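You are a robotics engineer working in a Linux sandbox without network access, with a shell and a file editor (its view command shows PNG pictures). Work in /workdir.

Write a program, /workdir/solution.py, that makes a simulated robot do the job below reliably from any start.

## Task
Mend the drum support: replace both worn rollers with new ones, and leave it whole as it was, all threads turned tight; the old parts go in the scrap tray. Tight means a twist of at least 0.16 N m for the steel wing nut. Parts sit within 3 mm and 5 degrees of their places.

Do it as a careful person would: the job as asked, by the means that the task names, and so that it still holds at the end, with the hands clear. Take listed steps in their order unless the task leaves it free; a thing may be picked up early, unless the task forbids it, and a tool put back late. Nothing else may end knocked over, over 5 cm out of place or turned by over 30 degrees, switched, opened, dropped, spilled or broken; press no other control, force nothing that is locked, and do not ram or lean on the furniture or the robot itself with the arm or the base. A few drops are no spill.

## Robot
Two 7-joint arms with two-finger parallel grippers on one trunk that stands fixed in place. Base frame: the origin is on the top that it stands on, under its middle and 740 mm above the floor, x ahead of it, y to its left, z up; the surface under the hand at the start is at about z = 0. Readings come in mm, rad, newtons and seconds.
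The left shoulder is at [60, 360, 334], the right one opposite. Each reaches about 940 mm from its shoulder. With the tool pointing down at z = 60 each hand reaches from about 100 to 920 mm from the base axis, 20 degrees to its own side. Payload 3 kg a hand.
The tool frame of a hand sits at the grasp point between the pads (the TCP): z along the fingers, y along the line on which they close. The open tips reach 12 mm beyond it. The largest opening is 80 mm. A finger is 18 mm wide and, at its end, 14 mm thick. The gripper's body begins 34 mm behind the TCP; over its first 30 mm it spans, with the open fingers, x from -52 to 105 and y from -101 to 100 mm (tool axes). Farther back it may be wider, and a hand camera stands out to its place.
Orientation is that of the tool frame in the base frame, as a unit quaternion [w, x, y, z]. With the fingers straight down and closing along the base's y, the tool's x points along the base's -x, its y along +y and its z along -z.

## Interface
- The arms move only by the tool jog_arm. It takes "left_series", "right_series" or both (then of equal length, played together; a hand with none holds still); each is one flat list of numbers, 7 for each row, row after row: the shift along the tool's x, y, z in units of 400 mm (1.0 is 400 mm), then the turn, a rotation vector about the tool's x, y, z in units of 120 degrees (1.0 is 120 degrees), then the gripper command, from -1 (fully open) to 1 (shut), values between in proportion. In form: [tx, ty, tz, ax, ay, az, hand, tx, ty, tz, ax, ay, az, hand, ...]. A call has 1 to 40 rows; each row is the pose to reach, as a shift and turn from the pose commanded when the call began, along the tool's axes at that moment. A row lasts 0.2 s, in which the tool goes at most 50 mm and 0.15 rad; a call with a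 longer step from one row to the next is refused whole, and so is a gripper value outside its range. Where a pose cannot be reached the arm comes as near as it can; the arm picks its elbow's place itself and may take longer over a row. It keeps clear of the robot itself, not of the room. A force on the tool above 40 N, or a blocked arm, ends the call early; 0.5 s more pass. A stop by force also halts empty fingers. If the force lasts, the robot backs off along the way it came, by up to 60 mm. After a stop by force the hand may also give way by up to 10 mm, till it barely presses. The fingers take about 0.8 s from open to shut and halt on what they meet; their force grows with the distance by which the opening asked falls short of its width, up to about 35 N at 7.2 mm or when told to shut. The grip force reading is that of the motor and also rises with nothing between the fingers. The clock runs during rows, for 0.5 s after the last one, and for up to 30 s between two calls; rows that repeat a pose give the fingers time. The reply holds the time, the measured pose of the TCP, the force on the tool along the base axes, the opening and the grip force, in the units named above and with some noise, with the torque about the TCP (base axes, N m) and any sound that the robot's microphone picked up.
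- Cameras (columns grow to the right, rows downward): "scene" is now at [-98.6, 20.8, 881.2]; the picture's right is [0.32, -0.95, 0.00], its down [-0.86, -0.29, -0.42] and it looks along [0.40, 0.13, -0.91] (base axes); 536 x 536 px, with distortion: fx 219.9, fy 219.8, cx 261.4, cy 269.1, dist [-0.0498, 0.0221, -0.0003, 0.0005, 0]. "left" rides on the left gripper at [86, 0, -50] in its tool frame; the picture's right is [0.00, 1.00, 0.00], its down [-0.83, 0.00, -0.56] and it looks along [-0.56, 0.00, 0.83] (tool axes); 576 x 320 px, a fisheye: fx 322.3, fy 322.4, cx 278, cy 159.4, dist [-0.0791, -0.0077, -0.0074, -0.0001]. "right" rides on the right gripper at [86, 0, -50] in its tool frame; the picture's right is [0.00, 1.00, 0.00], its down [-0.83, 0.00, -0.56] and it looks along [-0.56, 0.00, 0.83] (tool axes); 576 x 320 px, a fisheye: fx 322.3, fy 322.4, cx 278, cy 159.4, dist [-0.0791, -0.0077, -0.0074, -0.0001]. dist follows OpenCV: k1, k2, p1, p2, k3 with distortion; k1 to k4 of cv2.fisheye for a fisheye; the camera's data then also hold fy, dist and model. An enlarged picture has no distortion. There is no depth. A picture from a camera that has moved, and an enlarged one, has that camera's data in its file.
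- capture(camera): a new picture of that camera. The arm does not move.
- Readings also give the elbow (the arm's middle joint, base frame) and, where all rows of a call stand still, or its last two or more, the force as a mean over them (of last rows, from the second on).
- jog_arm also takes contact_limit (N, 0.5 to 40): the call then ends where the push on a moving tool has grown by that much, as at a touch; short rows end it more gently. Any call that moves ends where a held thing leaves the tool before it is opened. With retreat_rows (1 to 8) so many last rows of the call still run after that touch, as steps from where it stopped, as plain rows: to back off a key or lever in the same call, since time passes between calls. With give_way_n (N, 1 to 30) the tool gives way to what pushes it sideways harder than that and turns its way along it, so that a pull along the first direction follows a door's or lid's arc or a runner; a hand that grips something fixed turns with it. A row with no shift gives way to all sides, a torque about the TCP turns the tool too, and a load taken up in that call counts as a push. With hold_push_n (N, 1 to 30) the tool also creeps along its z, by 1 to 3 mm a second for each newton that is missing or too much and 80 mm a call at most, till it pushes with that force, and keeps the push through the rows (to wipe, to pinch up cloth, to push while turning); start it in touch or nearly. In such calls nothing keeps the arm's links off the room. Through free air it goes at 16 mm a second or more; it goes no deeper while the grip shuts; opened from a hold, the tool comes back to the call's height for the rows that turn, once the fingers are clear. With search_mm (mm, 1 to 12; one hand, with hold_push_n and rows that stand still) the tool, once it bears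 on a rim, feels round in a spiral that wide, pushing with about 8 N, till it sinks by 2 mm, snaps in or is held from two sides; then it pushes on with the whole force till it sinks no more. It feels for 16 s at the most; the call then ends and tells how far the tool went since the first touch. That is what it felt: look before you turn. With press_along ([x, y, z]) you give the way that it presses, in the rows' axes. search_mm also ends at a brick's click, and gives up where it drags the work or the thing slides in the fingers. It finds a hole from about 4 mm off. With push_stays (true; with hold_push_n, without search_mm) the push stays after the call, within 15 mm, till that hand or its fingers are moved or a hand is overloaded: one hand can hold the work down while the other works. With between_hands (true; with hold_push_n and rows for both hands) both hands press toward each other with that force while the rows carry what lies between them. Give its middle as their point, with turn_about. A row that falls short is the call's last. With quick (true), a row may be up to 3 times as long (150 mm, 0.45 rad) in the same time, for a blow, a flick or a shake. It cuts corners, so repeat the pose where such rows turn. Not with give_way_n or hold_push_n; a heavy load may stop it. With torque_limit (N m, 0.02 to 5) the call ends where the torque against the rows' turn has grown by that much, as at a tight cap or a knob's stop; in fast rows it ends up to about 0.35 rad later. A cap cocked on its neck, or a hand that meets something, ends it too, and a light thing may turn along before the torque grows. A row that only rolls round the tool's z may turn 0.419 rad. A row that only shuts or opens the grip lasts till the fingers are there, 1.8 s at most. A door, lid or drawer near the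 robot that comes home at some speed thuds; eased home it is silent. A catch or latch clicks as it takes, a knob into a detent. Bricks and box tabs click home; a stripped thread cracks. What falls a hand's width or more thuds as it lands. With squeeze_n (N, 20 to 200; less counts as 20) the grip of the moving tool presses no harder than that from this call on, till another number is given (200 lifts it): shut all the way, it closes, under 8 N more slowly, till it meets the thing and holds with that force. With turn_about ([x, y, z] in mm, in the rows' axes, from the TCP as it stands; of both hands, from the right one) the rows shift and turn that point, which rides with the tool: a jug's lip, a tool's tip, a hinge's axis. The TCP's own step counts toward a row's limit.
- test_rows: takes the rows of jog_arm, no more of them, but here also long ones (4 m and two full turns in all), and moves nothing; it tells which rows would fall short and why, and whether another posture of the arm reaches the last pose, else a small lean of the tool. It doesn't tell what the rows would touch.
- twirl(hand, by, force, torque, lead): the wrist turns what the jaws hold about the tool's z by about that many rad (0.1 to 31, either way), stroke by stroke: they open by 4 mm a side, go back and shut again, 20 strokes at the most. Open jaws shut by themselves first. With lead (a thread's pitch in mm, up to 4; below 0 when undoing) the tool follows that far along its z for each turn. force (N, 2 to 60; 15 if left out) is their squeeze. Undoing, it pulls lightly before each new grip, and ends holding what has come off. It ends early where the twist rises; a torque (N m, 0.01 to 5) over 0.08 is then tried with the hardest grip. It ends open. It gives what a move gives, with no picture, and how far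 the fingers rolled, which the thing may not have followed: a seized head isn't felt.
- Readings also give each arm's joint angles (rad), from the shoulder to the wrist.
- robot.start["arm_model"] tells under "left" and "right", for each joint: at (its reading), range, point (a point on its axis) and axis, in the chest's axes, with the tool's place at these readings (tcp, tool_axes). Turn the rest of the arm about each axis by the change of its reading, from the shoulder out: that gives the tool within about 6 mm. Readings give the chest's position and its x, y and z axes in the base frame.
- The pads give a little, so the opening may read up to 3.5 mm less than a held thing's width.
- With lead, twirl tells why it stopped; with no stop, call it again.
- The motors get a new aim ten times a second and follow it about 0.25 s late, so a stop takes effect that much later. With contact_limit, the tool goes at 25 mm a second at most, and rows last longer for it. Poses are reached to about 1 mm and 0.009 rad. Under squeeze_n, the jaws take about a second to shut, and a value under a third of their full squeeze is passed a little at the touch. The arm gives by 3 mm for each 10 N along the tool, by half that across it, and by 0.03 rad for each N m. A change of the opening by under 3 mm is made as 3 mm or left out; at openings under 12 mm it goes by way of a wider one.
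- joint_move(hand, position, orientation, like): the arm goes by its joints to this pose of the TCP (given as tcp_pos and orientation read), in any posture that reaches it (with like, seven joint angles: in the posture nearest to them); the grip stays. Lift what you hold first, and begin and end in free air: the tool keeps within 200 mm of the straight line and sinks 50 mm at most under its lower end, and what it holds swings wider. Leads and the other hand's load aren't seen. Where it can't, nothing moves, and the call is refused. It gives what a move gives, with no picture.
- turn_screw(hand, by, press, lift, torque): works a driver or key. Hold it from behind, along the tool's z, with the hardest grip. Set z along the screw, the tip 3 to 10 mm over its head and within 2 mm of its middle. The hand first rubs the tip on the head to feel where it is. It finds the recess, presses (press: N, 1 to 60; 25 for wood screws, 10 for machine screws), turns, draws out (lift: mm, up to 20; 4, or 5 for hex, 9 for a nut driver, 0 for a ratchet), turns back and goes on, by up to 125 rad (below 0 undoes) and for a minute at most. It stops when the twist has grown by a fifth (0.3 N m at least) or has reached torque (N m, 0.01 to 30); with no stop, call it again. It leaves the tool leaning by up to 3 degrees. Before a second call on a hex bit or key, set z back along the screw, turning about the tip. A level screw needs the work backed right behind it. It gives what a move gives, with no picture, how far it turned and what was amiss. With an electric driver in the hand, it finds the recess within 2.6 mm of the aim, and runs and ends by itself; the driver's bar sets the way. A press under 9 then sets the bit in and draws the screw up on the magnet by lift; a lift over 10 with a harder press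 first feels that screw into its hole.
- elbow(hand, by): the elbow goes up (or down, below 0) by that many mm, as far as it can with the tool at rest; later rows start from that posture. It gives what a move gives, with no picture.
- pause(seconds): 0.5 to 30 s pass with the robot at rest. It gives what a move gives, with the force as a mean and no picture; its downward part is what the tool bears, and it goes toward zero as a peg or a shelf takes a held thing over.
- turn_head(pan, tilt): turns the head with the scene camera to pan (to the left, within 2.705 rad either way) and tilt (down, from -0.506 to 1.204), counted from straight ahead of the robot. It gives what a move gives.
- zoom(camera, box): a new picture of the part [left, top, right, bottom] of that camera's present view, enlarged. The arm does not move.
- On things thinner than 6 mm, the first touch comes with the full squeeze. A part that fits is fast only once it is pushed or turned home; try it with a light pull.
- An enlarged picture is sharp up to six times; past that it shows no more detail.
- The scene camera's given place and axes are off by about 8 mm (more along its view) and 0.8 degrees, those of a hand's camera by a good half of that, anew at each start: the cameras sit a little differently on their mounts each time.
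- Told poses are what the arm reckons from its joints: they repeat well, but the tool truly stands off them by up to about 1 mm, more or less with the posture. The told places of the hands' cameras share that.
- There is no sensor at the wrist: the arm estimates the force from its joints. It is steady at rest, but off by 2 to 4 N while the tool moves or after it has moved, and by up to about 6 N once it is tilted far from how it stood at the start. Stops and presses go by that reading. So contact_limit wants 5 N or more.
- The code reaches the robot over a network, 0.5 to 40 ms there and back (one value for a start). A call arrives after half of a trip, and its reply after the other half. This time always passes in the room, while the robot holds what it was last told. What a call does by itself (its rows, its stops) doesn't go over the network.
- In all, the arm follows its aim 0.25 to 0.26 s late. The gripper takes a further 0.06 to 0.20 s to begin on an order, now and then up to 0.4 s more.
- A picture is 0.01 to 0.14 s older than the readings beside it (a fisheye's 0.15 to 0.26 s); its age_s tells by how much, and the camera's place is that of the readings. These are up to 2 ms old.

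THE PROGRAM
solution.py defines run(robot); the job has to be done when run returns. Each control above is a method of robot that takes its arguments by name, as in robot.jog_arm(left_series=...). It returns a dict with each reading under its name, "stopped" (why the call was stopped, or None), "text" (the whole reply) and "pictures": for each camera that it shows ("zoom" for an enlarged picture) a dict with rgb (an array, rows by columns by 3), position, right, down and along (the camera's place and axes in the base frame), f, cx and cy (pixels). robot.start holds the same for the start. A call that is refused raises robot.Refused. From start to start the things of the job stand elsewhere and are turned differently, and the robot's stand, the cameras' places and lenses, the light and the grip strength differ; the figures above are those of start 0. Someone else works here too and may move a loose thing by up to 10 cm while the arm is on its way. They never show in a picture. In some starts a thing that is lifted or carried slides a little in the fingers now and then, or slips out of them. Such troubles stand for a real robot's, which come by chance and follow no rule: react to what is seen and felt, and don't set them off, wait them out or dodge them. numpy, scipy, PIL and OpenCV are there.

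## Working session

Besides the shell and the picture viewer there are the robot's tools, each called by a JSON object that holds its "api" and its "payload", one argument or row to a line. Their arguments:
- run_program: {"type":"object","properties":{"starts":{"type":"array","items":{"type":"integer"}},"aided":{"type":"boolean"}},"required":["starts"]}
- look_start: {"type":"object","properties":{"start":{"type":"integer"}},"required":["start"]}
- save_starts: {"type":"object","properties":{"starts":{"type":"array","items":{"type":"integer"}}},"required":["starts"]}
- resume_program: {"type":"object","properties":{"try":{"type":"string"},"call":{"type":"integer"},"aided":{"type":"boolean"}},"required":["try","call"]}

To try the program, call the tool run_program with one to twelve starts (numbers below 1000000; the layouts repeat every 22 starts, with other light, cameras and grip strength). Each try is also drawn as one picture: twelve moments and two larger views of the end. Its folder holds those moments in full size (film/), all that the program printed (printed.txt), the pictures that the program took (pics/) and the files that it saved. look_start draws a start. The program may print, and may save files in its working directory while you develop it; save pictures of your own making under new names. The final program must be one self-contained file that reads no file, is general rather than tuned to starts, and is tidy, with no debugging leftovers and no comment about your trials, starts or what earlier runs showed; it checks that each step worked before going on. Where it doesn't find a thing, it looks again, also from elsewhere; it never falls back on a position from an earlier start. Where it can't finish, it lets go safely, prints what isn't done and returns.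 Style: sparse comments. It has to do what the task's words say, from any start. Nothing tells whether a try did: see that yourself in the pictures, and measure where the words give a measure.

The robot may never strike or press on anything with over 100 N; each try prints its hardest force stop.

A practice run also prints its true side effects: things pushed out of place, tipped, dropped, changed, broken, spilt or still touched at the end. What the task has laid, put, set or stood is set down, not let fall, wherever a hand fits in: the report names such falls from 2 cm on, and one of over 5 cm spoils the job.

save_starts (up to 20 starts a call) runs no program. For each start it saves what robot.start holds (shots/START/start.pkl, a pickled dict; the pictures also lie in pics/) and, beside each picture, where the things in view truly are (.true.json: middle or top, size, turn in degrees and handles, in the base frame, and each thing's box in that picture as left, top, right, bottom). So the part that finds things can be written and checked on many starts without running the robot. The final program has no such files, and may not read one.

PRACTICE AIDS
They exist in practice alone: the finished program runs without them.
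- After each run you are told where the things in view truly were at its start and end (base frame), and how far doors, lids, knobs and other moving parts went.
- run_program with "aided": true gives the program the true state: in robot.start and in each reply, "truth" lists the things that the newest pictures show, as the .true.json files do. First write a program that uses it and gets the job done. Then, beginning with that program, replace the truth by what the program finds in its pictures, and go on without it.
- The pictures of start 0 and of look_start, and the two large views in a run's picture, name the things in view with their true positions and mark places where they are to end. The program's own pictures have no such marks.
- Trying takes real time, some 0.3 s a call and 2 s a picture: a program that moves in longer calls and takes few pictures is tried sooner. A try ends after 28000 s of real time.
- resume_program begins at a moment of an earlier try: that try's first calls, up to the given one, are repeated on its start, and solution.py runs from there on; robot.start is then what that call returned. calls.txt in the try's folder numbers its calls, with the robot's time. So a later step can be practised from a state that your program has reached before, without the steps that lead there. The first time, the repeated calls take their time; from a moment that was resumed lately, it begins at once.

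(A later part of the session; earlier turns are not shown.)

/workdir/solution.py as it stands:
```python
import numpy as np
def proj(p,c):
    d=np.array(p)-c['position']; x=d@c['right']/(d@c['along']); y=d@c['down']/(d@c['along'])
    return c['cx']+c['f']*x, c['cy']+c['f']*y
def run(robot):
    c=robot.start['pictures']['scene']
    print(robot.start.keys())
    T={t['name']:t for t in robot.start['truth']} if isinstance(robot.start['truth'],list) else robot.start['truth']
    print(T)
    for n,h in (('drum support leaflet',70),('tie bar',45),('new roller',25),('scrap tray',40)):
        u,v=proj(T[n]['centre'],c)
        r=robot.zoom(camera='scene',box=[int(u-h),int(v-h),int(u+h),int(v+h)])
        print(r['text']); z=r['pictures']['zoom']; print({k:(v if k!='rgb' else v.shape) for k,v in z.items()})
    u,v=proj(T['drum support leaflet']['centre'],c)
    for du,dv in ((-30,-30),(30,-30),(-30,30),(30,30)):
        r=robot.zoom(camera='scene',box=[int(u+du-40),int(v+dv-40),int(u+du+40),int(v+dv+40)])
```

View /tmp/m1.png

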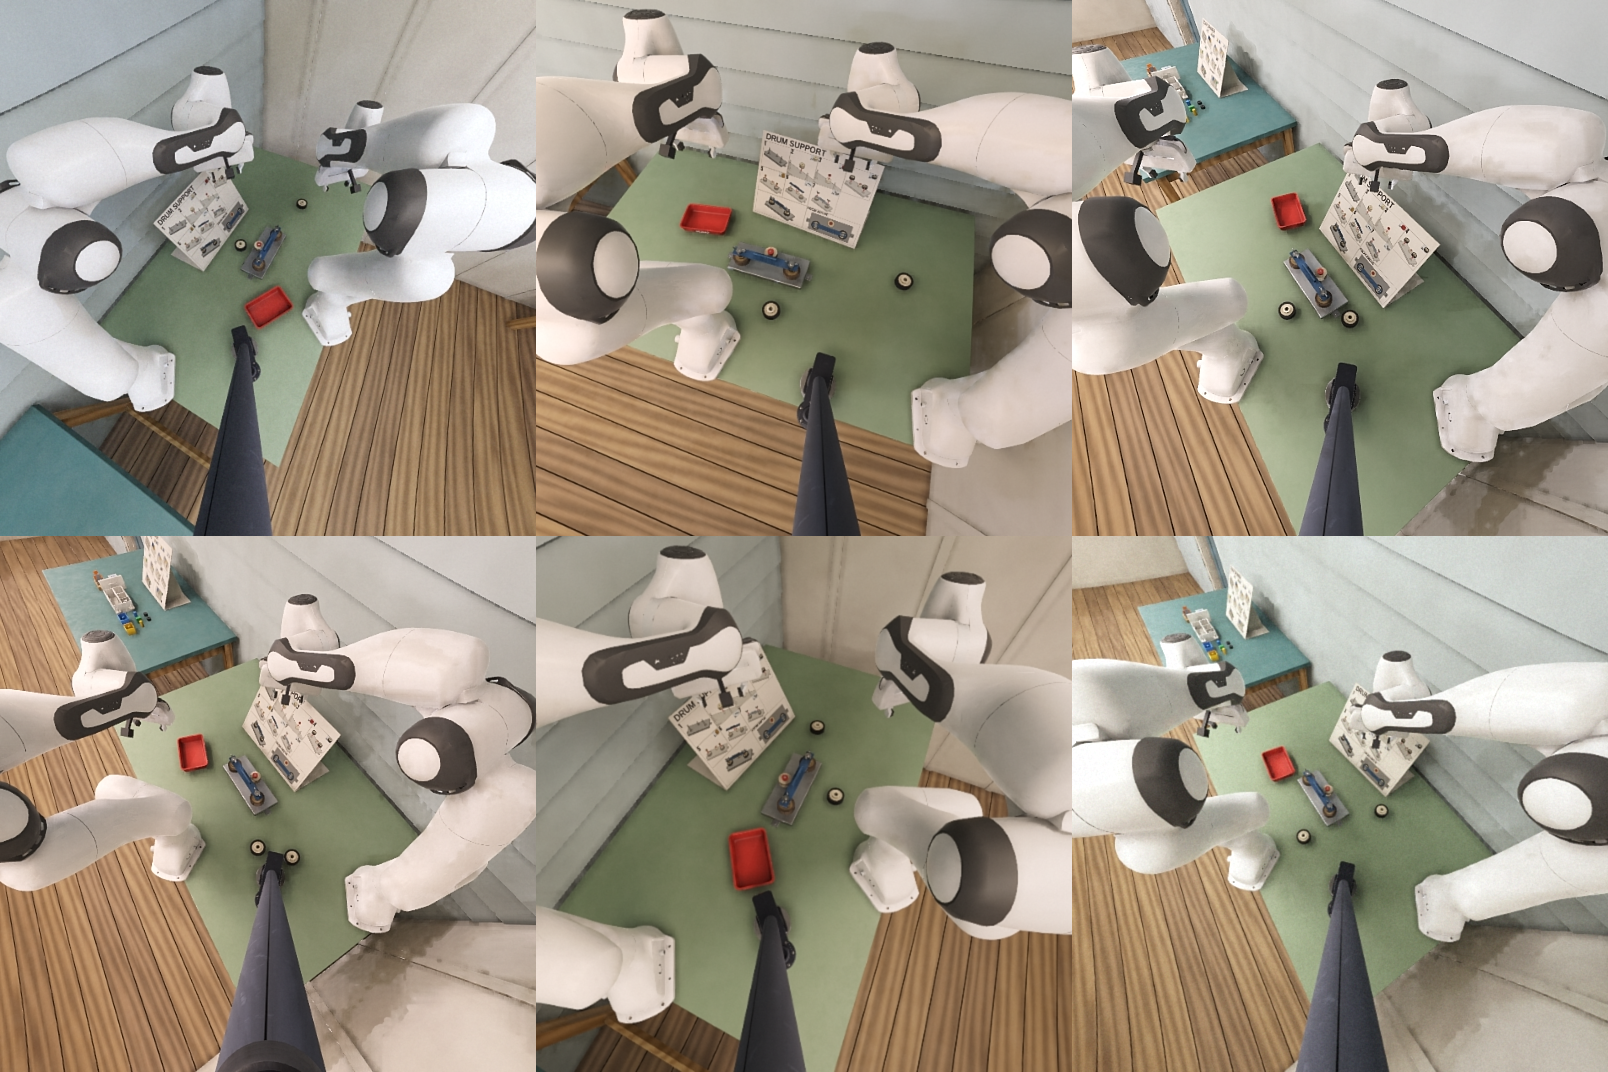

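{"api": "run_program", "payload": {
  "starts": [9],
  "aided": true
}}

```text
start 9: the program ran to its end; ended at 0 s after 8 calls; force stops 0; side effects: none; picture: runs/003_start9/film.png
truly, at the start (base frame, mm): new roller middle [161.0, 80.0, 15.0], turned -93.0 degrees; spacer sleeve middle [407.0, 244.0, 67.0], turned -135.0 degrees; new roller middle [137.0, -27.0, 15.0], turned -41.0 degrees; spacer sleeve middle [279.0, 117.0, 67.0], turned -135.0 degrees; tie bar middle [343.0, 180.0, 86.0], turned -135.0 degrees; idler pulley middle [375.0, 148.0, 37.0], turned -135.0 degrees; steel wing nut middle [407.0, 244.0, 92.0], turned -135.0 degrees; steel wing nut middle [279.0, 117.0, 92.0], turned -135.0 degrees; pulley clip middle [375.0, 148.0, 52.0], turned -135.0 degrees; worn roller middle [407.0, 244.0, 43.0], turned -135.0 degrees; worn roller middle [279.0, 117.0, 43.0], turned -135.0 degrees; drum scrap top [423.0, 441.0, 4.0], turned -114.0 degrees; drum support leaflet middle [580.0, 63.0, 133.0], turned -122.0 degrees; scrap tray middle [423.0, 441.0, 18.0], turned -114.0 degrees
truly, at the end (base frame, mm): new roller middle [161.0, 80.0, 15.0], turned -93.0 degrees; spacer sleeve middle [407.0, 244.0, 67.0], turned -135.0 degrees; new roller middle [137.0, -27.0, 15.0], turned -41.0 degrees; spacer sleeve middle [279.0, 117.0, 67.0], turned -135.0 degrees; tie bar middle [343.0, 180.0, 86.0], turned -135.0 degrees; idler pulley middle [375.0, 148.0, 37.0], turned -135.0 degrees; steel wing nut middle [407.0, 244.0, 92.0], turned -135.0 degrees; steel wing nut middle [279.0, 117.0, 92.0], turned -135.0 degrees; pulley clip middle [375.0, 148.0, 52.0], turned -135.0 degrees; worn roller middle [407.0, 244.0,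 43.0], turned -135.0 degrees; worn roller middle [279.0, 117.0, 43.0], turned -135.0 degrees; drum scrap top [423.0, 441.0, 4.0], turned -114.0 degrees; drum support leaflet middle [580.0, 63.0, 133.0], turned -122.0 degrees; scrap tray middle [423.0, 441.0, 18.0], turned -114.0 degrees
, 'size': [21.0, 21.0, 18.0], 'yaw': -135.0, 'tilt': 0, 'foot_top_z': [58.0, 76.0]}, 'tie bar': {'name': 'tie bar', 'centre': [343.0, 180.0, 86.0], 'size': [224.0, 28.0, 20.0], 'yaw': -135.0, 'tilt': 0, 'foot_top_z': [76.0, 96.0]}, 'idler pulley': {'name': 'idler pulley', 'centre': [375.0, 148.0, 37.0], 'size': [44.0, 44.0, 22.0], 'yaw': -135.0, 'tilt': 0, 'foot_top_z': [26.0, 48.0]}, 'steel wing nut': {'name': 'steel wing nut', 'centre': [279.0, 117.0, 92.0], 'size': [43.0, 22.0, 22.0], 'yaw': -135.0, 'tilt': 0, 'foot_top_z': [81.0, 103.0]}, 'pulley clip': {'name': 'pulley clip', 'centre': [375.0, 148.0, 52.0], 'size': [22.0, 22.0, 8.0], 'yaw': -135.0, 'tilt': 0, 'foot_top_z': [48.0, 56.0]}, 'worn roller': {'name': 'worn roller', 'centre': [279.0, 117.0, 43.0], 'size': [58.0, 58.0, 30.0], 'yaw': -135.0, 'tilt': 0, 'foot_top_z': [28.0, 58.0]}, 'drum scrap': {'name': 'drum scrap', 'top': [423.0, 441.0, 4.0], 'size': [156.0, 96.0], 'yaw': -114.0}, 'drum support leaflet': {'name': 'drum support leaflet', 'centre': [580.0, 63.0, 133.0], 'size': [420.0, 193.0, 265.0], 'yaw': -122.0, 'tilt': 0, 'foot_top_z': [0.0, 265.0]}, 'scrap tray': {'name': 'scrap tray', 'centre': [423.0, 441.0, 18.0], 'size': [170.0, 110.0, 35.0], 'yaw': -114.0, 'tilt': 0, 'foot_top_z': [0.0, 35.0]}}
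3.72 times; it has an f, cx and cy of its own
{'position': array([-108.1,   31.4,  878. ]), 'right': array([ 0.518 , -0.8554,  0.    ]), 'down': array([-0.7938, -0.4807, -0.3727]), 'along': array([ 0.3188,  0.193 , -0.928 ]), 'f': 986.3, 'cx': -91.7, 'cy': 580.6, 'age_s': 0.04, 'rgb': (536, 536, 3)}
5.91 times; it has an f, cx and cy of its own
{'position': array([-108.1,   31.4,  878. ]), 'right': array([ 0.518 , -0.8554,  0.    ]), 'down': array([-0.7938, -0.4807, -0.3727]), 'along': array([ 0.3188,  0.193 , -0.928 ]), 'f': 1565.2, 'cx': 85.6, 'cy': 506.9, 'age_s': 0.047, 'rgb': (536, 536, 3)}
10.61 times; it has an f, cx and cy of its own
{'position': array([-108.1,   31.4,  878. ]), 'right': array([ 0.518 , -0.8554,  0.    ]), 'down': array([-0.7938, -0.4807, -0.3727]), 'along': array([ 0.3188,  0.193 , -0.928 ]), 'f': 2809.9, 'cx': -304.1, 'cy': -233.0, 'age_s': 0.053, 'rgb': (536, 536, 3)}
6.59 times; it has an f, cx and cy of its own
{'position': array([-108.1,   31.4,  878. ]), 'right': array([ 0.518 , -0.8554,  0.    ]), 'down': array([-0.7938, -0.4807, -0.3727]), 'along': array([ 0.3188,  0.193 , -0.928 ]), 'f': 1746.3, 'cx': 397.6, 'cy': 774.0, 'age_s': 0.027, 'rgb': (536, 536, 3)}
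```

```bash
cd /workdir; ls runs/003_start9 runs/003_start9/pics; cat > mont.py <<'E'
import sys
from PIL import Image
out=sys.argv[1]; nc=int(sys.argv[2]); sc=float(sys.argv[3]); fs=sys.argv[4:]
ims=[Image.open(f).convert('RGB') for f in fs]
ims=[im.resize((int(im.width*sc),int(im.height*sc)),Image.LANCZOS) for im in ims]
w=max(i.width for i in ims);h=max(i.height for i in ims)
W=Image.new('RGB',(w*nc,h*((len(ims)+nc-1)//nc)))
for i,im in enumerate(ims): W.paste(im,((i%nc)*w,(i//nc)*h))
W.save(out)
E
python3 mont.py /tmp/m.png 4 1 runs/003_start9/pics/*zoom*.png
```

```text
runs/003_start9:
calls.txt
film
film.png
pics
printed.txt
solution.py

runs/003_start9/pics:
000_left.json
000_left.png
000_right.json
000_right.png
000_scene.json
000_scene.png
001_zoom.json
001_zoom.png
002_zoom.json
002_zoom.png
003_zoom.json
003_zoom.png
004_zoom.json
004_zoom.png
005_zoom.json
005_zoom.png
006_zoom.json
006_zoom.png
007_zoom.json
007_zoom.png
008_zoom.json
008_zoom.png
```

View /tmp/m.png

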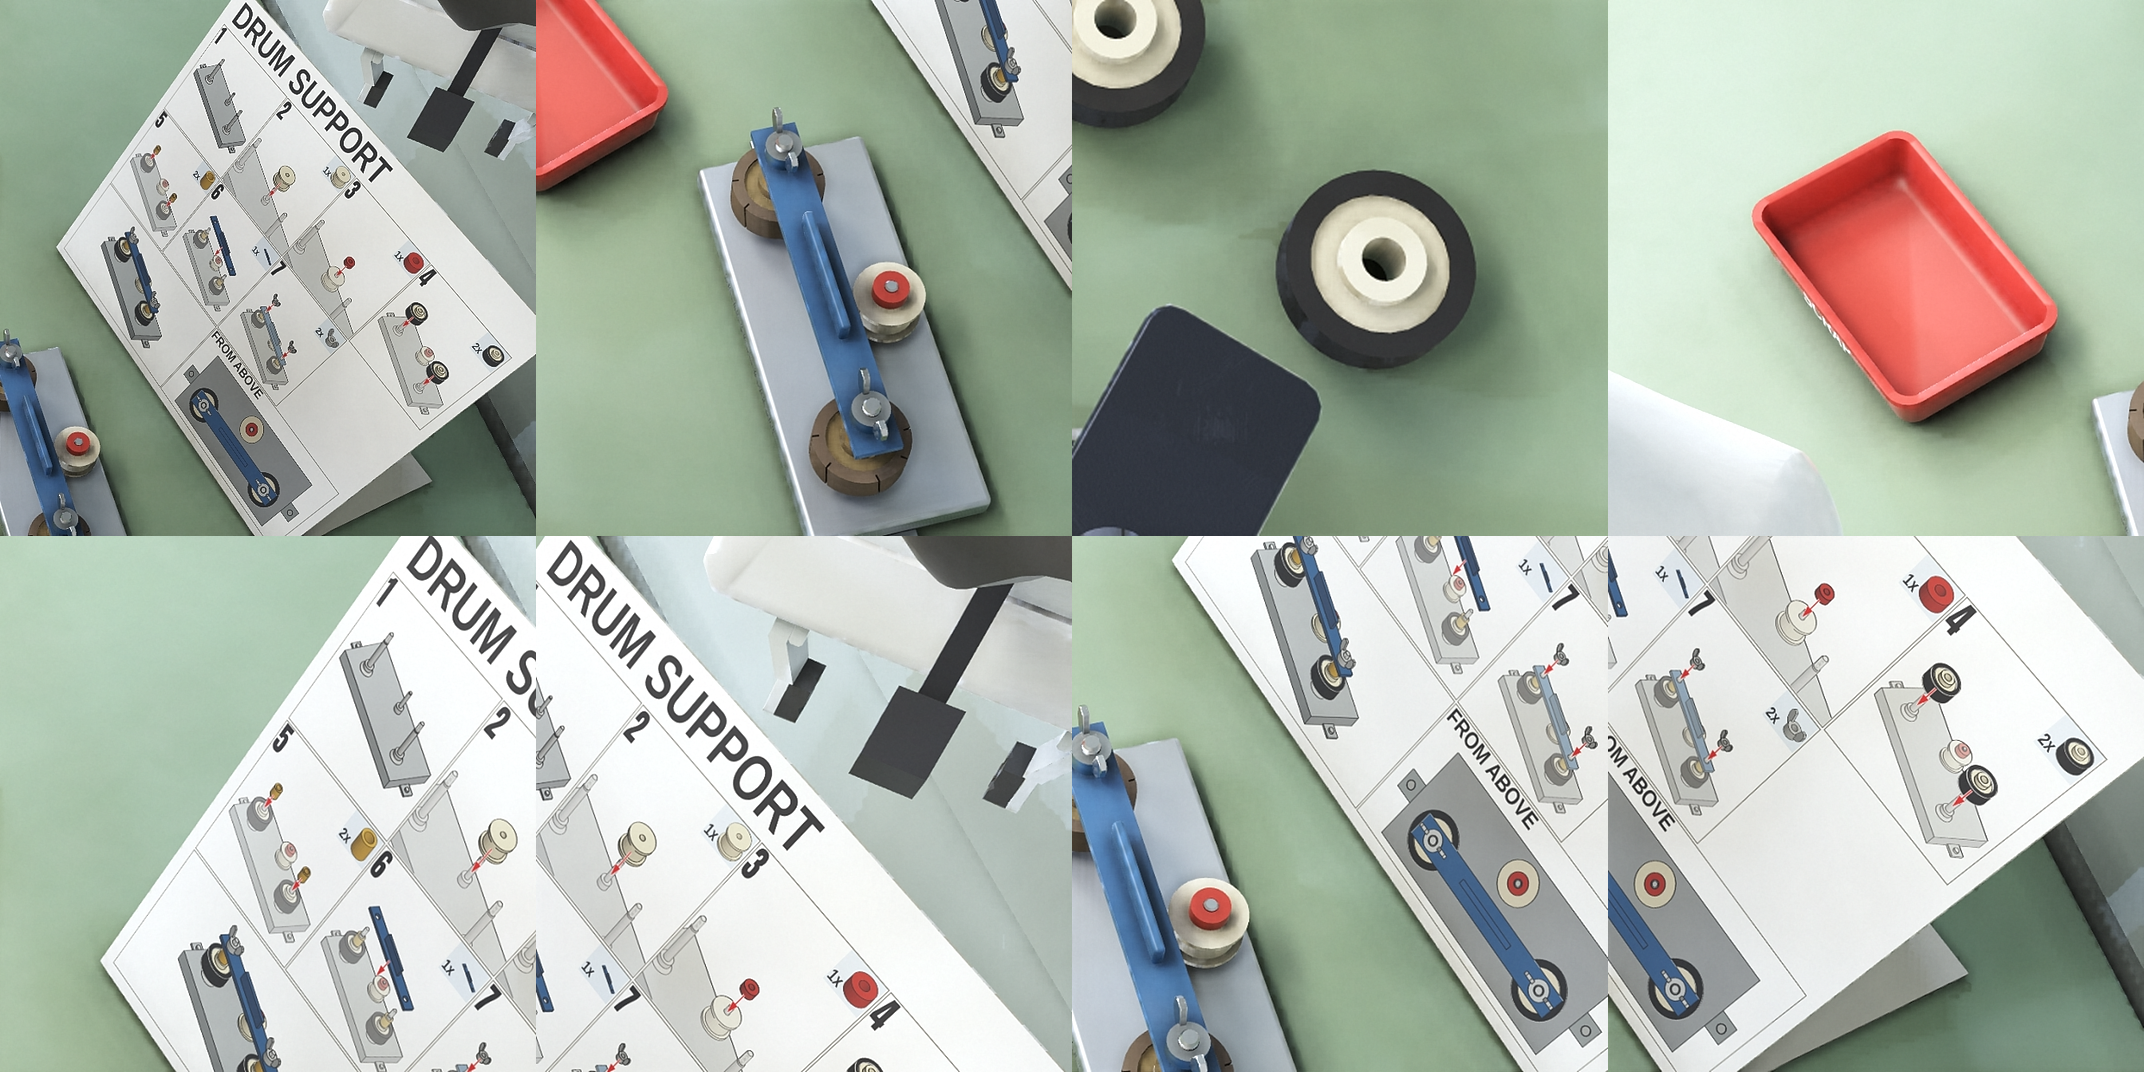

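```bash
cd /workdir; cat > dev_cam.py <<'E'
import numpy as np, cv2, json, pickle
from PIL import Image
def load(path):
    c=json.load(open(path.replace('.png','.json')))
    for k in ('position','right','down','along','dist'):
        if k in c: c[k]=np.array(c[k],float)
    c['rgb']=np.array(Image.open(path).convert('RGB'))
    return c
def project(c,P):
    d=np.asarray(P,float)-c['position']
    z=d@c['along']; x=d@c['right']; y=d@c['down']
    m=c.get('model')
    if m=='fisheye':
        r=np.hypot(x,y)+1e-9; t=np.arctan2(r,z); k=c['dist']; t2=t*t
        s=t*(1+t2*(k[0]+t2*(k[1]+t2*(k[2]+t2*k[3]))))/r
        a,b=x*s,y*s
    else:
        a,b=x/z,y/z
        if m=='radial':
            k=c['dist']; r2=a*a+b*b; g=1+r2*(k[0]+r2*(k[1]+r2*k[4]))
            a,b=a*g+2*k[2]*a*b+k[3]*(r2+2*a*a), b*g+k[2]*(r2+2*b*b)+2*k[3]*a*b
    return np.stack([c['cx']+c['f']*a,c['cy']+c.get('fy',c['f'])*b],-1)
def topview(c,x0,x1,y0,y1,z,res):
    X,Y=np.meshgrid(np.arange(x1,x0,-res),np.arange(y1,y0,-res),indexing='ij')
    uv=project(c,np.stack([X,Y,np.full(X.shape,z)],-1)).astype(np.float32)
    return cv2.remap(c['rgb'],uv[...,0],uv[...,1],cv2.INTER_LINEAR)
E
python3 -c "
from dev_cam import *
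ims=[]
for s in (0,4,14,12):
    c=load(f'shots/{s}/pics/000_scene.png'); im=topview(c,-700,1100,-900,900,0,3).copy()
    for v in range(-800,1001,200):
        cv2.line(im,(0,int((1100-v)/3)),(600,int((1100-v)/3)),(255,255,0) if v else (255,0,0),1); cv2.line(im,(int((900-v)/3),0),(int((900-v)/3),600),(255,255,0) if v else (255,0,0),1)
    ims.append(im)
Image.fromarray(np.vstack([np.hstack(ims[:2]),np.hstack(ims[2:])])).save('/tmp/m.png')
"
```

```text
(no output)
```

View /tmp/m.png

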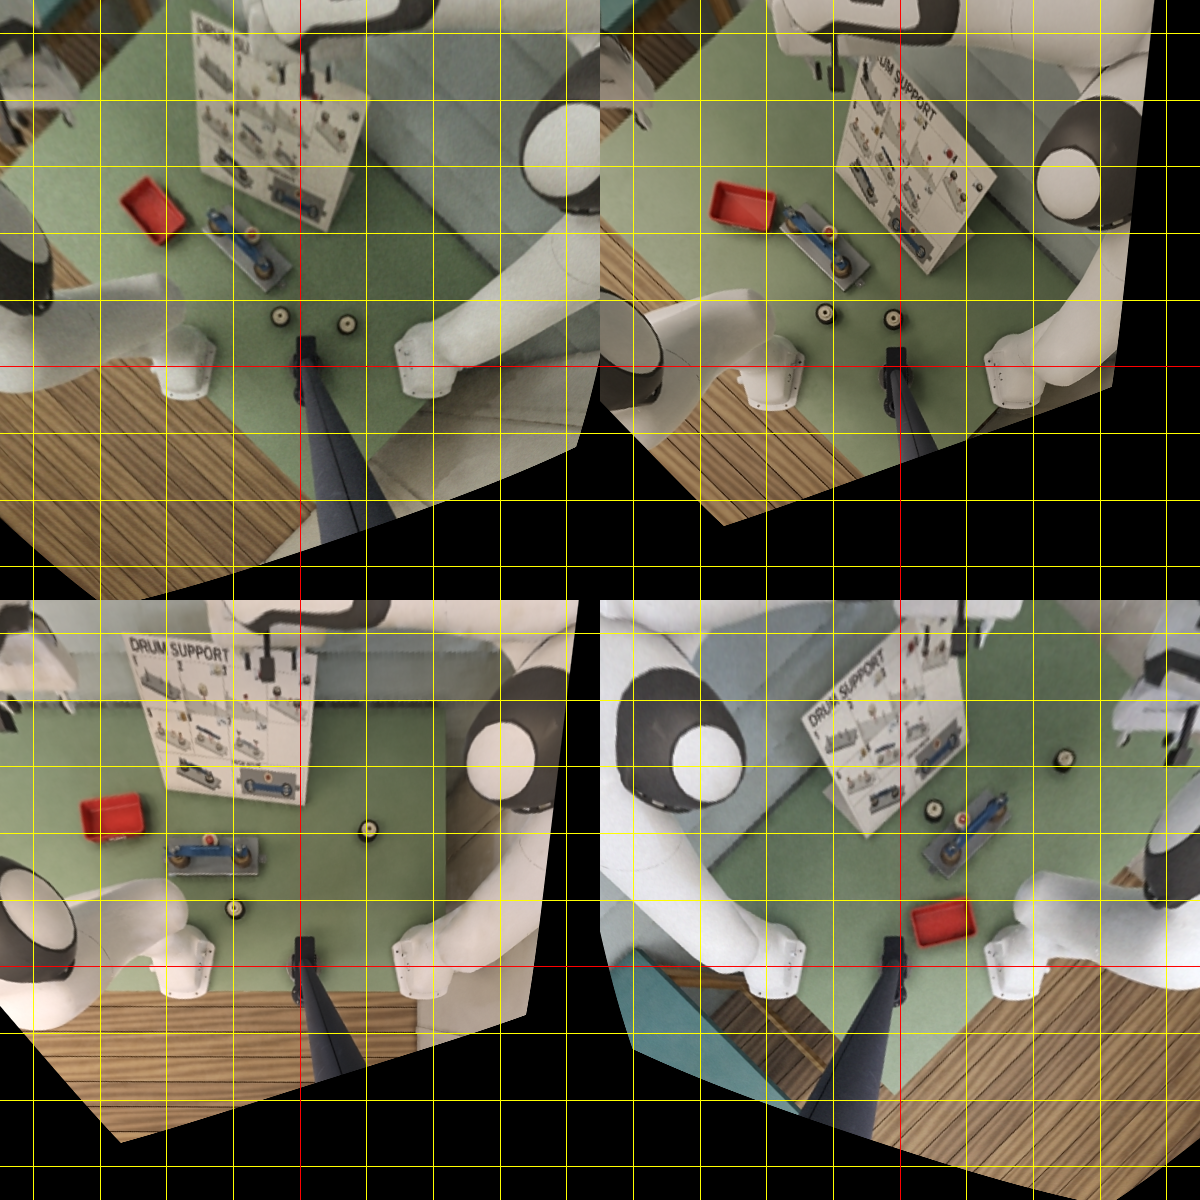

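```bash
cd /workdir; ls runs/003_start9/film; cat runs/003_start9/calls.txt; python3 -c "
from PIL import Image
print(Image.open('runs/003_start9/film.png').size)"
```

```text
00_0s.png
01_0s.png
02_0s.png
03_0s.png
04_0s.png
05_0s.png
06_0s.png
07_0s.png
08_0s.png
09_0s.png
10_0s.png
11_0s.png
1 0.0 s zoom
2 0.1 s zoom
3 0.1 s zoom
4 0.2 s zoom
5 0.2 s zoom
6 0.2 s zoom
7 0.3 s zoom
8 0.3 s zoom
(1280, 1000)
```

View /workdir/runs/003_start9/film.png

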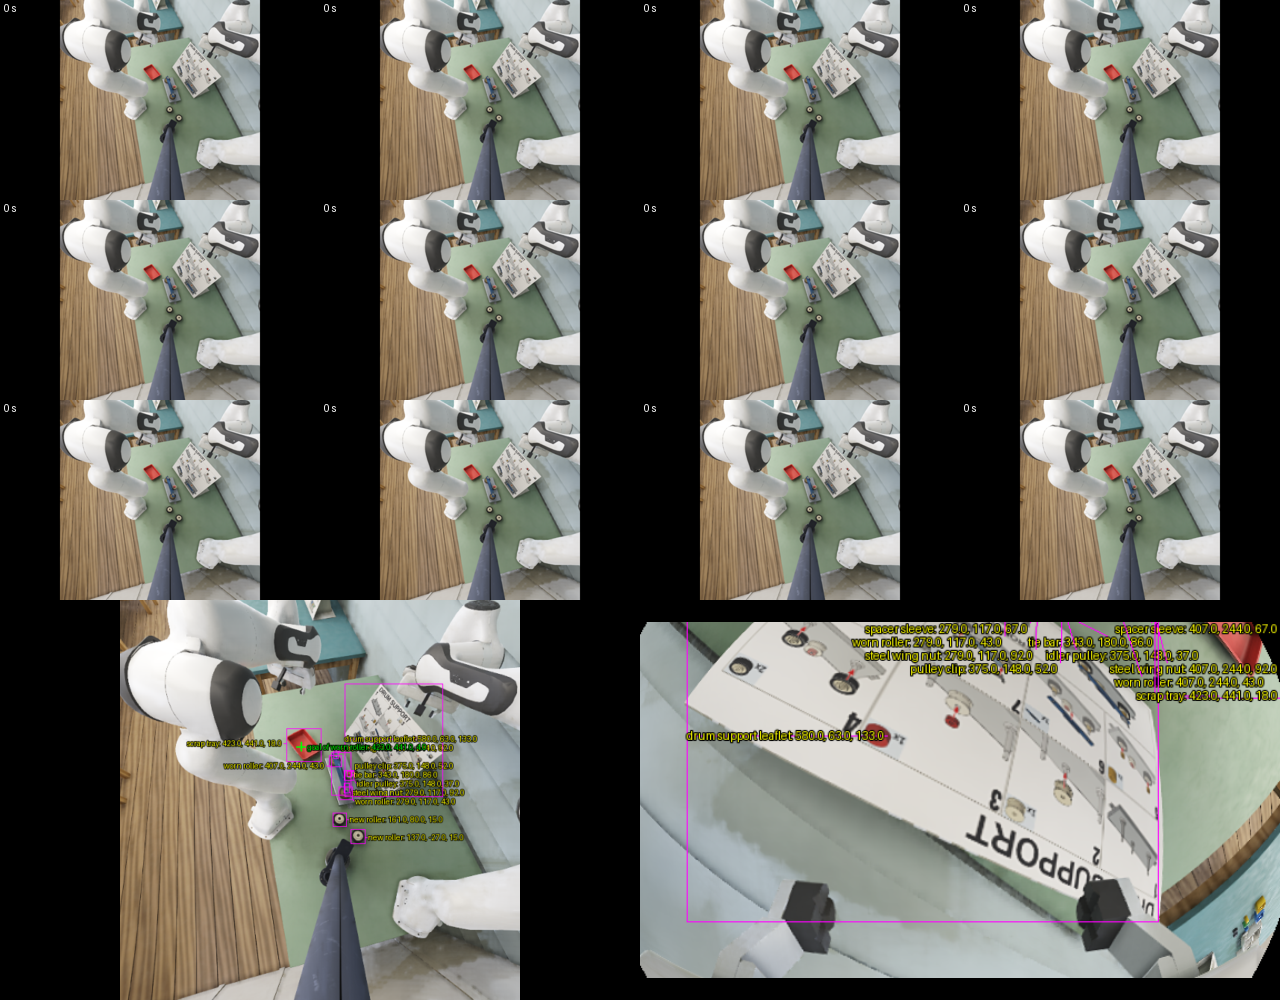

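```bash
cd /workdir; mkdir -p dev; cat > dev/lib0.py <<'E'
import numpy as np, cv2, math
from scipy.spatial.transform import Rotation as Rot
np.set_printoptions(precision=2,suppress=True,linewidth=200)
def project(c,P):
    d=np.asarray(P,float)-c['position']
    z=d@c['along']; x=d@c['right']; y=d@c['down']
    m=c.get('model')
    if m=='fisheye':
        r=np.hypot(x,y)+1e-9; t=np.arctan2(r,z); k=c['dist']; t2=t*t
        s=t*(1+t2*(k[0]+t2*(k[1]+t2*(k[2]+t2*k[3]))))/r
        a,b=x*s,y*s
    else:
        a,b=x/z,y/z
        if m=='radial':
            k=c['dist']; r2=a*a+b*b; g=1+r2*(k[0]+r2*(k[1]+r2*k[4]))
            a,b=a*g+2*k[2]*a*b+k[3]*(r2+2*a*a), b*g+k[2]*(r2+2*b*b)+2*k[3]*a*b
    return np.stack([c['cx']+c['f']*a,c['cy']+c.get('fy',c['f'])*b],-1)
def down(yaw,pitch=0.0):
    return Rot.from_euler('z',yaw).as_matrix()@Rot.from_euler('y',-pitch).as_matrix()@np.diag([-1.,1,-1])
class Arm:
    def __init__(s,robot,name):
        s.robot=robot; s.name=name; s.read(robot.start); s.grip=-1.0 if s.width>78 else 1.0
        s.yaw=math.atan2(-s.R[1,0],-s.R[0,0])
    def read(s,r):
        n=s.name; s.r=r
        s.p=np.array(r[n+'_tcp_pos'],float); q=r[n+'_orientation']
        s.R=Rot.from_quat([q[1],q[2],q[3],q[0]]).as_matrix()
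        s.f=np.array(r[n+'_force']); s.t=np.array(r[n+'_wrist_torque']); s.width=r[n+'_gripper_width']; s.q=np.array(r[n+'_joint angles']); s.gf=r[n+'_grip_force']
        return r
    def show(s,tag=''):
        e=Rot.from_matrix(s.R@np.diag([-1.,1,-1])).as_euler('ZYX',degrees=True)
        print(f"{tag}: t={s.r['clock']} p={s.p} ypr={e} f={s.f} tq={s.t} w={s.width} gf={s.gf} q={s.q} stop={s.r['stopped']}")
    def extra(s):
        keys=('clock','left_','right_','chest','head')
        print('   >>',' | '.join(l for l in s.r['text'].split('\n') if not l.startswith(keys)))
    def rows(s,poses,**kw):
        out=[]
        for p,R,g in poses:
            out+=list(s.R.T@(p-s.p)/400)+list(Rot.from_matrix(s.R.T@R).as_rotvec()/(2*math.pi/3))+[g]
        return s.read(s.robot.jog_arm(**{s.name+'_series':[float(x) for x in out]},**kw))
    def go(s,p=None,yaw=None,pitch=0.0,width=None,step=35,hold=0,**kw):
        p=s.p.copy() if p is None else np.array(p,float); yaw=s.yaw if yaw is None else yaw
        if width is not None: s.grip=float(np.clip(1-width/40,-1,1))
        while True:
            y0=s.yaw; p0=s.p; pit0=math.asin(np.clip((s.R@np.diag([-1.,1,-1]))[2,0],-1,1))
            fr=min(1,2.8/max(abs(yaw-y0),1e-6))
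            n=max(1,int(np.ceil(max(np.linalg.norm(p-p0)/step,math.hypot(yaw-y0,pitch-pit0)/0.13)*fr)))
            if n>36: fr*=36/n; n=36
            poses=[(p0+(p-p0)*k,down(y0+(yaw-y0)*k,pit0+(pitch-pit0)*k),s.grip) for k in np.arange(1,n+1)/n*fr]
            r=s.rows(poses+[poses[-1]]*hold,**kw); s.yaw=y0+(yaw-y0)*fr
            if fr>=1 or r['stopped']: return r
    def zoom(s,P,half,pic=None):
        c=pic or s.robot.capture(camera=s.name)['pictures'][s.name]
        u,v=project(c,P); hh=half*320/576
        u=np.clip(u,half,575-half); v=np.clip(v,hh,319-hh)
        r=s.robot.zoom(camera=s.name,box=[int(u-half),int(v-hh),int(u+half),int(v+hh)])
        return r['pictures']['zoom']
def things(r,name):
    return [np.array(t['centre']) for t in r['truth'] if t['name']==name]
E
cat > dev/e1.py <<'E'
def run(robot):
    L=Arm(robot,'left'); R=Arm(robot,'right')
    print(list(robot.start.keys()))
    R.go([400,-230,380]); R.show('park'); R.extra(); print(list(R.r['pictures']))
    A=np.array([279.4,116.4,92]); B=np.array([406.6,243.6,92])
    for yaw,z in ((-45,170),(-45,125),(-135,125),(-90,125)):
        L.go([A[0],A[1],z+(80 if z>150 else 0)],math.radians(yaw)); L.show('a'); 
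        L.go([A[0],A[1],z],math.radians(yaw)); L.show('b'); L.extra()
        z=L.zoom(A,80); print({k:(v if k!='rgb' else v.shape) for k,v in z.items()})
    L.go([A[0],A[1],200],math.radians(-45))
    L.go([B[0]-40,B[1]+40,150],math.radians(-45)); L.show('c')
    z=L.zoom(B-[0,0,30],150)
    r=L.go(hold=3); L.show('hold')
    for k in range(3):
        L.go(L.p+[1,0,0]); L.show('small')
E
cat dev/lib0.py dev/e1.py > solution.py
```

```text
(no output)
```

{"api": "run_program", "payload": {
  "starts": [0],
  "aided": true
}}

```text
start 0: the program ran to its end; ended at 22 s after 25 calls; force stops 0; side effects: none; picture: runs/004_start0/film.png
truly, at the start (base frame, mm): new roller middle [149.0, 72.0, 15.0], turned -81.0 degrees; spacer sleeve middle [407.0, 244.0, 67.0], turned -135.0 degrees; new roller middle [124.0, -123.0, 15.0], turned -153.0 degrees; spacer sleeve middle [279.0, 117.0, 67.0], turned -135.0 degrees; tie bar middle [343.0, 180.0, 86.0], turned -135.0 degrees; idler pulley middle [375.0, 148.0, 37.0], turned -135.0 degrees; steel wing nut middle [407.0, 244.0, 92.0], turned -135.0 degrees; steel wing nut middle [279.0, 117.0, 92.0], turned -135.0 degrees; pulley clip middle [375.0, 148.0, 52.0], turned -135.0 degrees; worn roller middle [407.0, 244.0, 43.0], turned -135.0 degrees; worn roller middle [279.0, 117.0, 43.0], turned -135.0 degrees; drum scrap top [457.0, 442.0, 4.0], turned -140.0 degrees; drum support leaflet middle [583.0, 77.0, 133.0], turned -117.0 degrees; scrap tray middle [457.0, 442.0, 18.0], turned -140.0 degrees
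truly, at the end (base frame, mm): new roller middle [149.0, 72.0, 15.0], turned -81.0 degrees; spacer sleeve middle [407.0, 244.0, 67.0], turned -135.0 degrees; new roller middle [124.0, -123.0, 15.0], turned -153.0 degrees; spacer sleeve middle [279.0, 117.0, 67.0], turned -135.0 degrees; tie bar middle [343.0, 180.0, 86.0], turned -135.0 degrees; idler pulley middle [375.0, 148.0, 37.0], turned -135.0 degrees; steel wing nut middle [407.0, 244.0, 92.0], turned -135.0 degrees; steel wing nut middle [279.0, 117.0, 92.0], turned -135.0 degrees; pulley clip middle [375.0, 148.0, 52.0], turned -135.0 degrees; worn roller middle [407.0, 244.0, 43.0], turned -135.0 degrees; worn roller middle [279.0, 117.0, 43.0], turned -135.0 degrees; drum scrap top [457.0, 442.0, 4.0], turned -140.0 degrees; scrap tray middle [457.0, 442.0, 18.0], turned -140.0 degrees; drum support leaflet middle [583.0, 77.0, 133.0], turned -117.0 degrees
6  2.94  0.35  0.4  -0.18] stop=None
   >> left joints allow a turn about the tool's z of: [3.665, -2.793]
{'position': array([218.6, 177.7, 177. ]), 'right': array([0.71, 0.71, 0.  ]), 'down': array([ 0.58, -0.58,  0.57]), 'along': array([ 0.4 , -0.4 , -0.82]), 'f': 1077.1, 'cx': 295.2, 'cy': 69.8, 'age_s': 0.224, 'rgb': (576, 576, 3)}
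a: t=11.5 p=[279.3 116.3 124.6] ypr=[-135.08   -0.26    0.02] f=[-0.5  0.1 -0.1] tq=[-0.02 -0.22  0.  ] w=80.0 gf=0.0 q=[ 0.53 -0.19  0.36  2.95  0.19  0.38 -1.65] stop=None
b: t=12.2 p=[279.4 116.3 124.6] ypr=[-134.82   -0.26    0.02] f=[-0.4  0.1 -0.1] tq=[-0.02 -0.22 -0.01] w=80.0 gf=0.0 q=[ 0.53 -0.19  0.36  2.95  0.19  0.38 -1.65] stop=None
   >> left joints allow a turn about the tool's z of: [2.094, -4.363]
{'position': array([339.6, 178.6, 175. ]), 'right': array([ 0.71, -0.7 ,  0.  ]), 'down': array([-0.58, -0.58,  0.57]), 'along': array([-0.4 , -0.4 , -0.82]), 'f': 1072.6, 'cx': 280.1, 'cy': 56.1, 'age_s': 0.224, 'rgb': (576, 576, 3)}
a: t=14.1 p=[278.6 116.6 125.4] ypr=[-89.84   0.08   0.08] f=[ 0.1 -0.6  0.9] tq=[ 0.02 -0.02  0.11] w=80.0 gf=0.1 q=[ 0.37 -0.21  0.55  2.95  0.28  0.39 -0.92] stop=None
b: t=14.8 p=[280.1 116.8 125.3] ypr=[-90.     0.08   0.08] f=[-0.3 -0.8  0.7] tq=[ 0.01 -0.02 -0.01] w=80.0 gf=0.1 q=[ 0.37 -0.21  0.55  2.95  0.28  0.39 -0.93] stop=None
   >> left joints allow a turn about the tool's z of: [2.967, -3.491]
{'position': array([279.6, 203.6, 176.4]), 'right': array([1., 0., 0.]), 'down': array([-0.  , -0.83,  0.56]), 'along': array([ 0.  , -0.56, -0.83]), 'f': 1072.6, 'cx': 295.5, 'cy': 56.1, 'age_s': 0.229, 'rgb': (576, 576, 3)}
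c: t=18.5 p=[366.9 283.1 149.9] ypr=[-45.18   0.26   0.02] f=[-0.4 -1.5  0.2] tq=[ 0.01 -0.12 -0.06] w=80.0 gf=0.1 q=[ 0.   -0.33  0.3   2.98  0.21  0.49 -0.68] stop=None
hold: t=19.8 p=[367.1 282.7 150.1] ypr=[-45.13   0.19   0.17] f=[-0.3 -1.4  0.3] tq=[ 0.   -0.1  -0.08] w=80.0 gf=0.2 q=[ 0.   -0.33  0.31  2.98  0.2   0.49 -0.68] stop=None
small: t=20.5 p=[368.  282.9 150. ] ypr=[-45.18  -0.26  -0.02] f=[-0.5 -1.5  0.4] tq=[ 0.07 -0.12 -0.07] w=80.0 gf=0.0 q=[ 0.01 -0.33  0.3   2.98  0.21  0.48 -0.69] stop=None
small: t=21.2 p=[369.3 283.6 150.3] ypr=[-44.56  -0.26  -0.02] f=[-0.5 -0.2 -0.3] tq=[-0.13 -0.12 -0.06] w=80.0 gf=0.0 q=[ 0.   -0.33  0.3   2.98  0.21  0.48 -0.68] stop=None
small: t=21.9 p=[371.1 282.9 150.4] ypr=[-45.03   0.42  -0.18] f=[-0.2  0.3 -0.8] tq=[-0.15 -0.14 -0.05] w=80.0 gf=0.0 q=[-0.01 -0.32  0.3   2.96  0.2   0.5  -0.68] stop=None
```

```bash
cd /workdir; head -12 runs/004_start0/printed.txt | cut -c1-900; ls runs/004_start0/pics | grep png | tr '\n' ' '; python3 mont.py /tmp/m.png 3 1 runs/004_start0/pics/*zoom*.png $(ls runs/004_start0/pics/*left*.png | tail -1); cat $(ls runs/004_start0/pics/*zoom*.json | head -1)
```

```text
['stopped', 'text', 'clock', 'left_tcp_pos', 'left_orientation', 'left_force', 'left_wrist_torque', 'left_gripper_width', 'left_grip_force', 'left_joint angles', 'left_elbow', 'right_tcp_pos', 'right_orientation', 'right_force', 'right_wrist_torque', 'right_gripper_width', 'right_grip_force', 'right_joint angles', 'right_elbow', 'chest position', 'chest axes', 'head pan, tilt', 'truth', 'pictures', 'arm_model']
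park: t=2.5 p=[ 399.4 -230.4  380. ] ypr=[ 0.11 -0.11  0.11] f=[ 1.1  0.8 -0.1] tq=[-0.18  0.21 -0.06] w=80.0 gf=0.0 q=[ 0.43 -0.61 -0.06  2.53 -0.03  1.22  0.39] stop=None
   >> right joints allow a turn about the tool's z of: [2.443, -5.061]
[]
a: t=5.6 p=[279.1 117.  249.4] ypr=[-45.18   0.24   0.27] f=[0.1 0.8 0.9] tq=[-0.09 -0.12 -0.15] w=80.0 gf=0.1 q=[ 0.36 -0.66  0.52  2.85  0.38  0.92 -0.24] stop=None
b: t=6.7 p=[279.5 115.3 170.1] ypr=[-45.03  -0.09  -0.21] f=[-0.6  0.7  1.3] tq=[-0.14 -0.08  0.03] w=80.0 gf=0.1 q=[ 0.34 -0.41  0.59  2.92  0.41  0.6  -0.24] stop=None
   >> left joints allow a turn about the tool's z of: [4.363, -2.793]
{'position': array([218.4, 177.3, 220.7]), 'right': array([ 0.71,  0.71, -0.  ]), 'down': array([ 0.58, -0.58,  0.57]), 'along': array([ 0.4 , -0.4 , -0.82]), 'f': 1120.1, 'cx': 284.0, 'cy': 302.1, 'age_s': 0.224, 'rgb': (576, 576, 3)}
a: t=7.6 p=[279.7 116.8 124.1] ypr=[-45.03   0.04   0.11] f=[-0.4 -1.   2.4] tq=[ 0.1  -0.06  0.03] w=80.0 gf=0.0 q=[ 0.28 -0.22  0.66  2.94  0.35  0.39 -0.18] stop=None
b: t=8.3 p=[280.2 116.2 126.5] ypr=[-45.03  -0.17   0.19] f=[-0.3  0.1  1.1] tq=[ 0.   -0.07  0.08] w=80.0 gf=0.1 q=[ 0.28 -0.22  0.66  2.94  0.35  0.4  -0.18] stop=None
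   >> left joints allow a turn about the tool's z of: [3.665, -2.793]
{'position': array([218.6, 177.7, 177. ]), 'right': array([0.71, 0.71, 0.  ]), 'down': array([ 0.58, -0.58,  0.57]), 'along': array([ 0.4 , -0.4 , -0.82]), 'f': 1077.1, 'cx': 295.2, 'cy': 69.8, 'age_s': 0.224, 'rgb': (576, 576, 3)}
000_left.png 000_right.png 000_scene.png 005_left.png 006_zoom.png 009_left.png 010_zoom.png 014_left.png 015_zoom.png 018_left.png 019_zoom.png 023_left.png 024_zoom.png {"position": [218.4, 177.3, 220.7], "right": [0.707, 0.7072, -0.0046], "down": [0.585, -0.5812, 0.5657], "along": [0.3973, -0.4026, -0.8246], "f": 1120.1, "cx": 284.0, "cy": 302.1, "age_s": 0.224}
```

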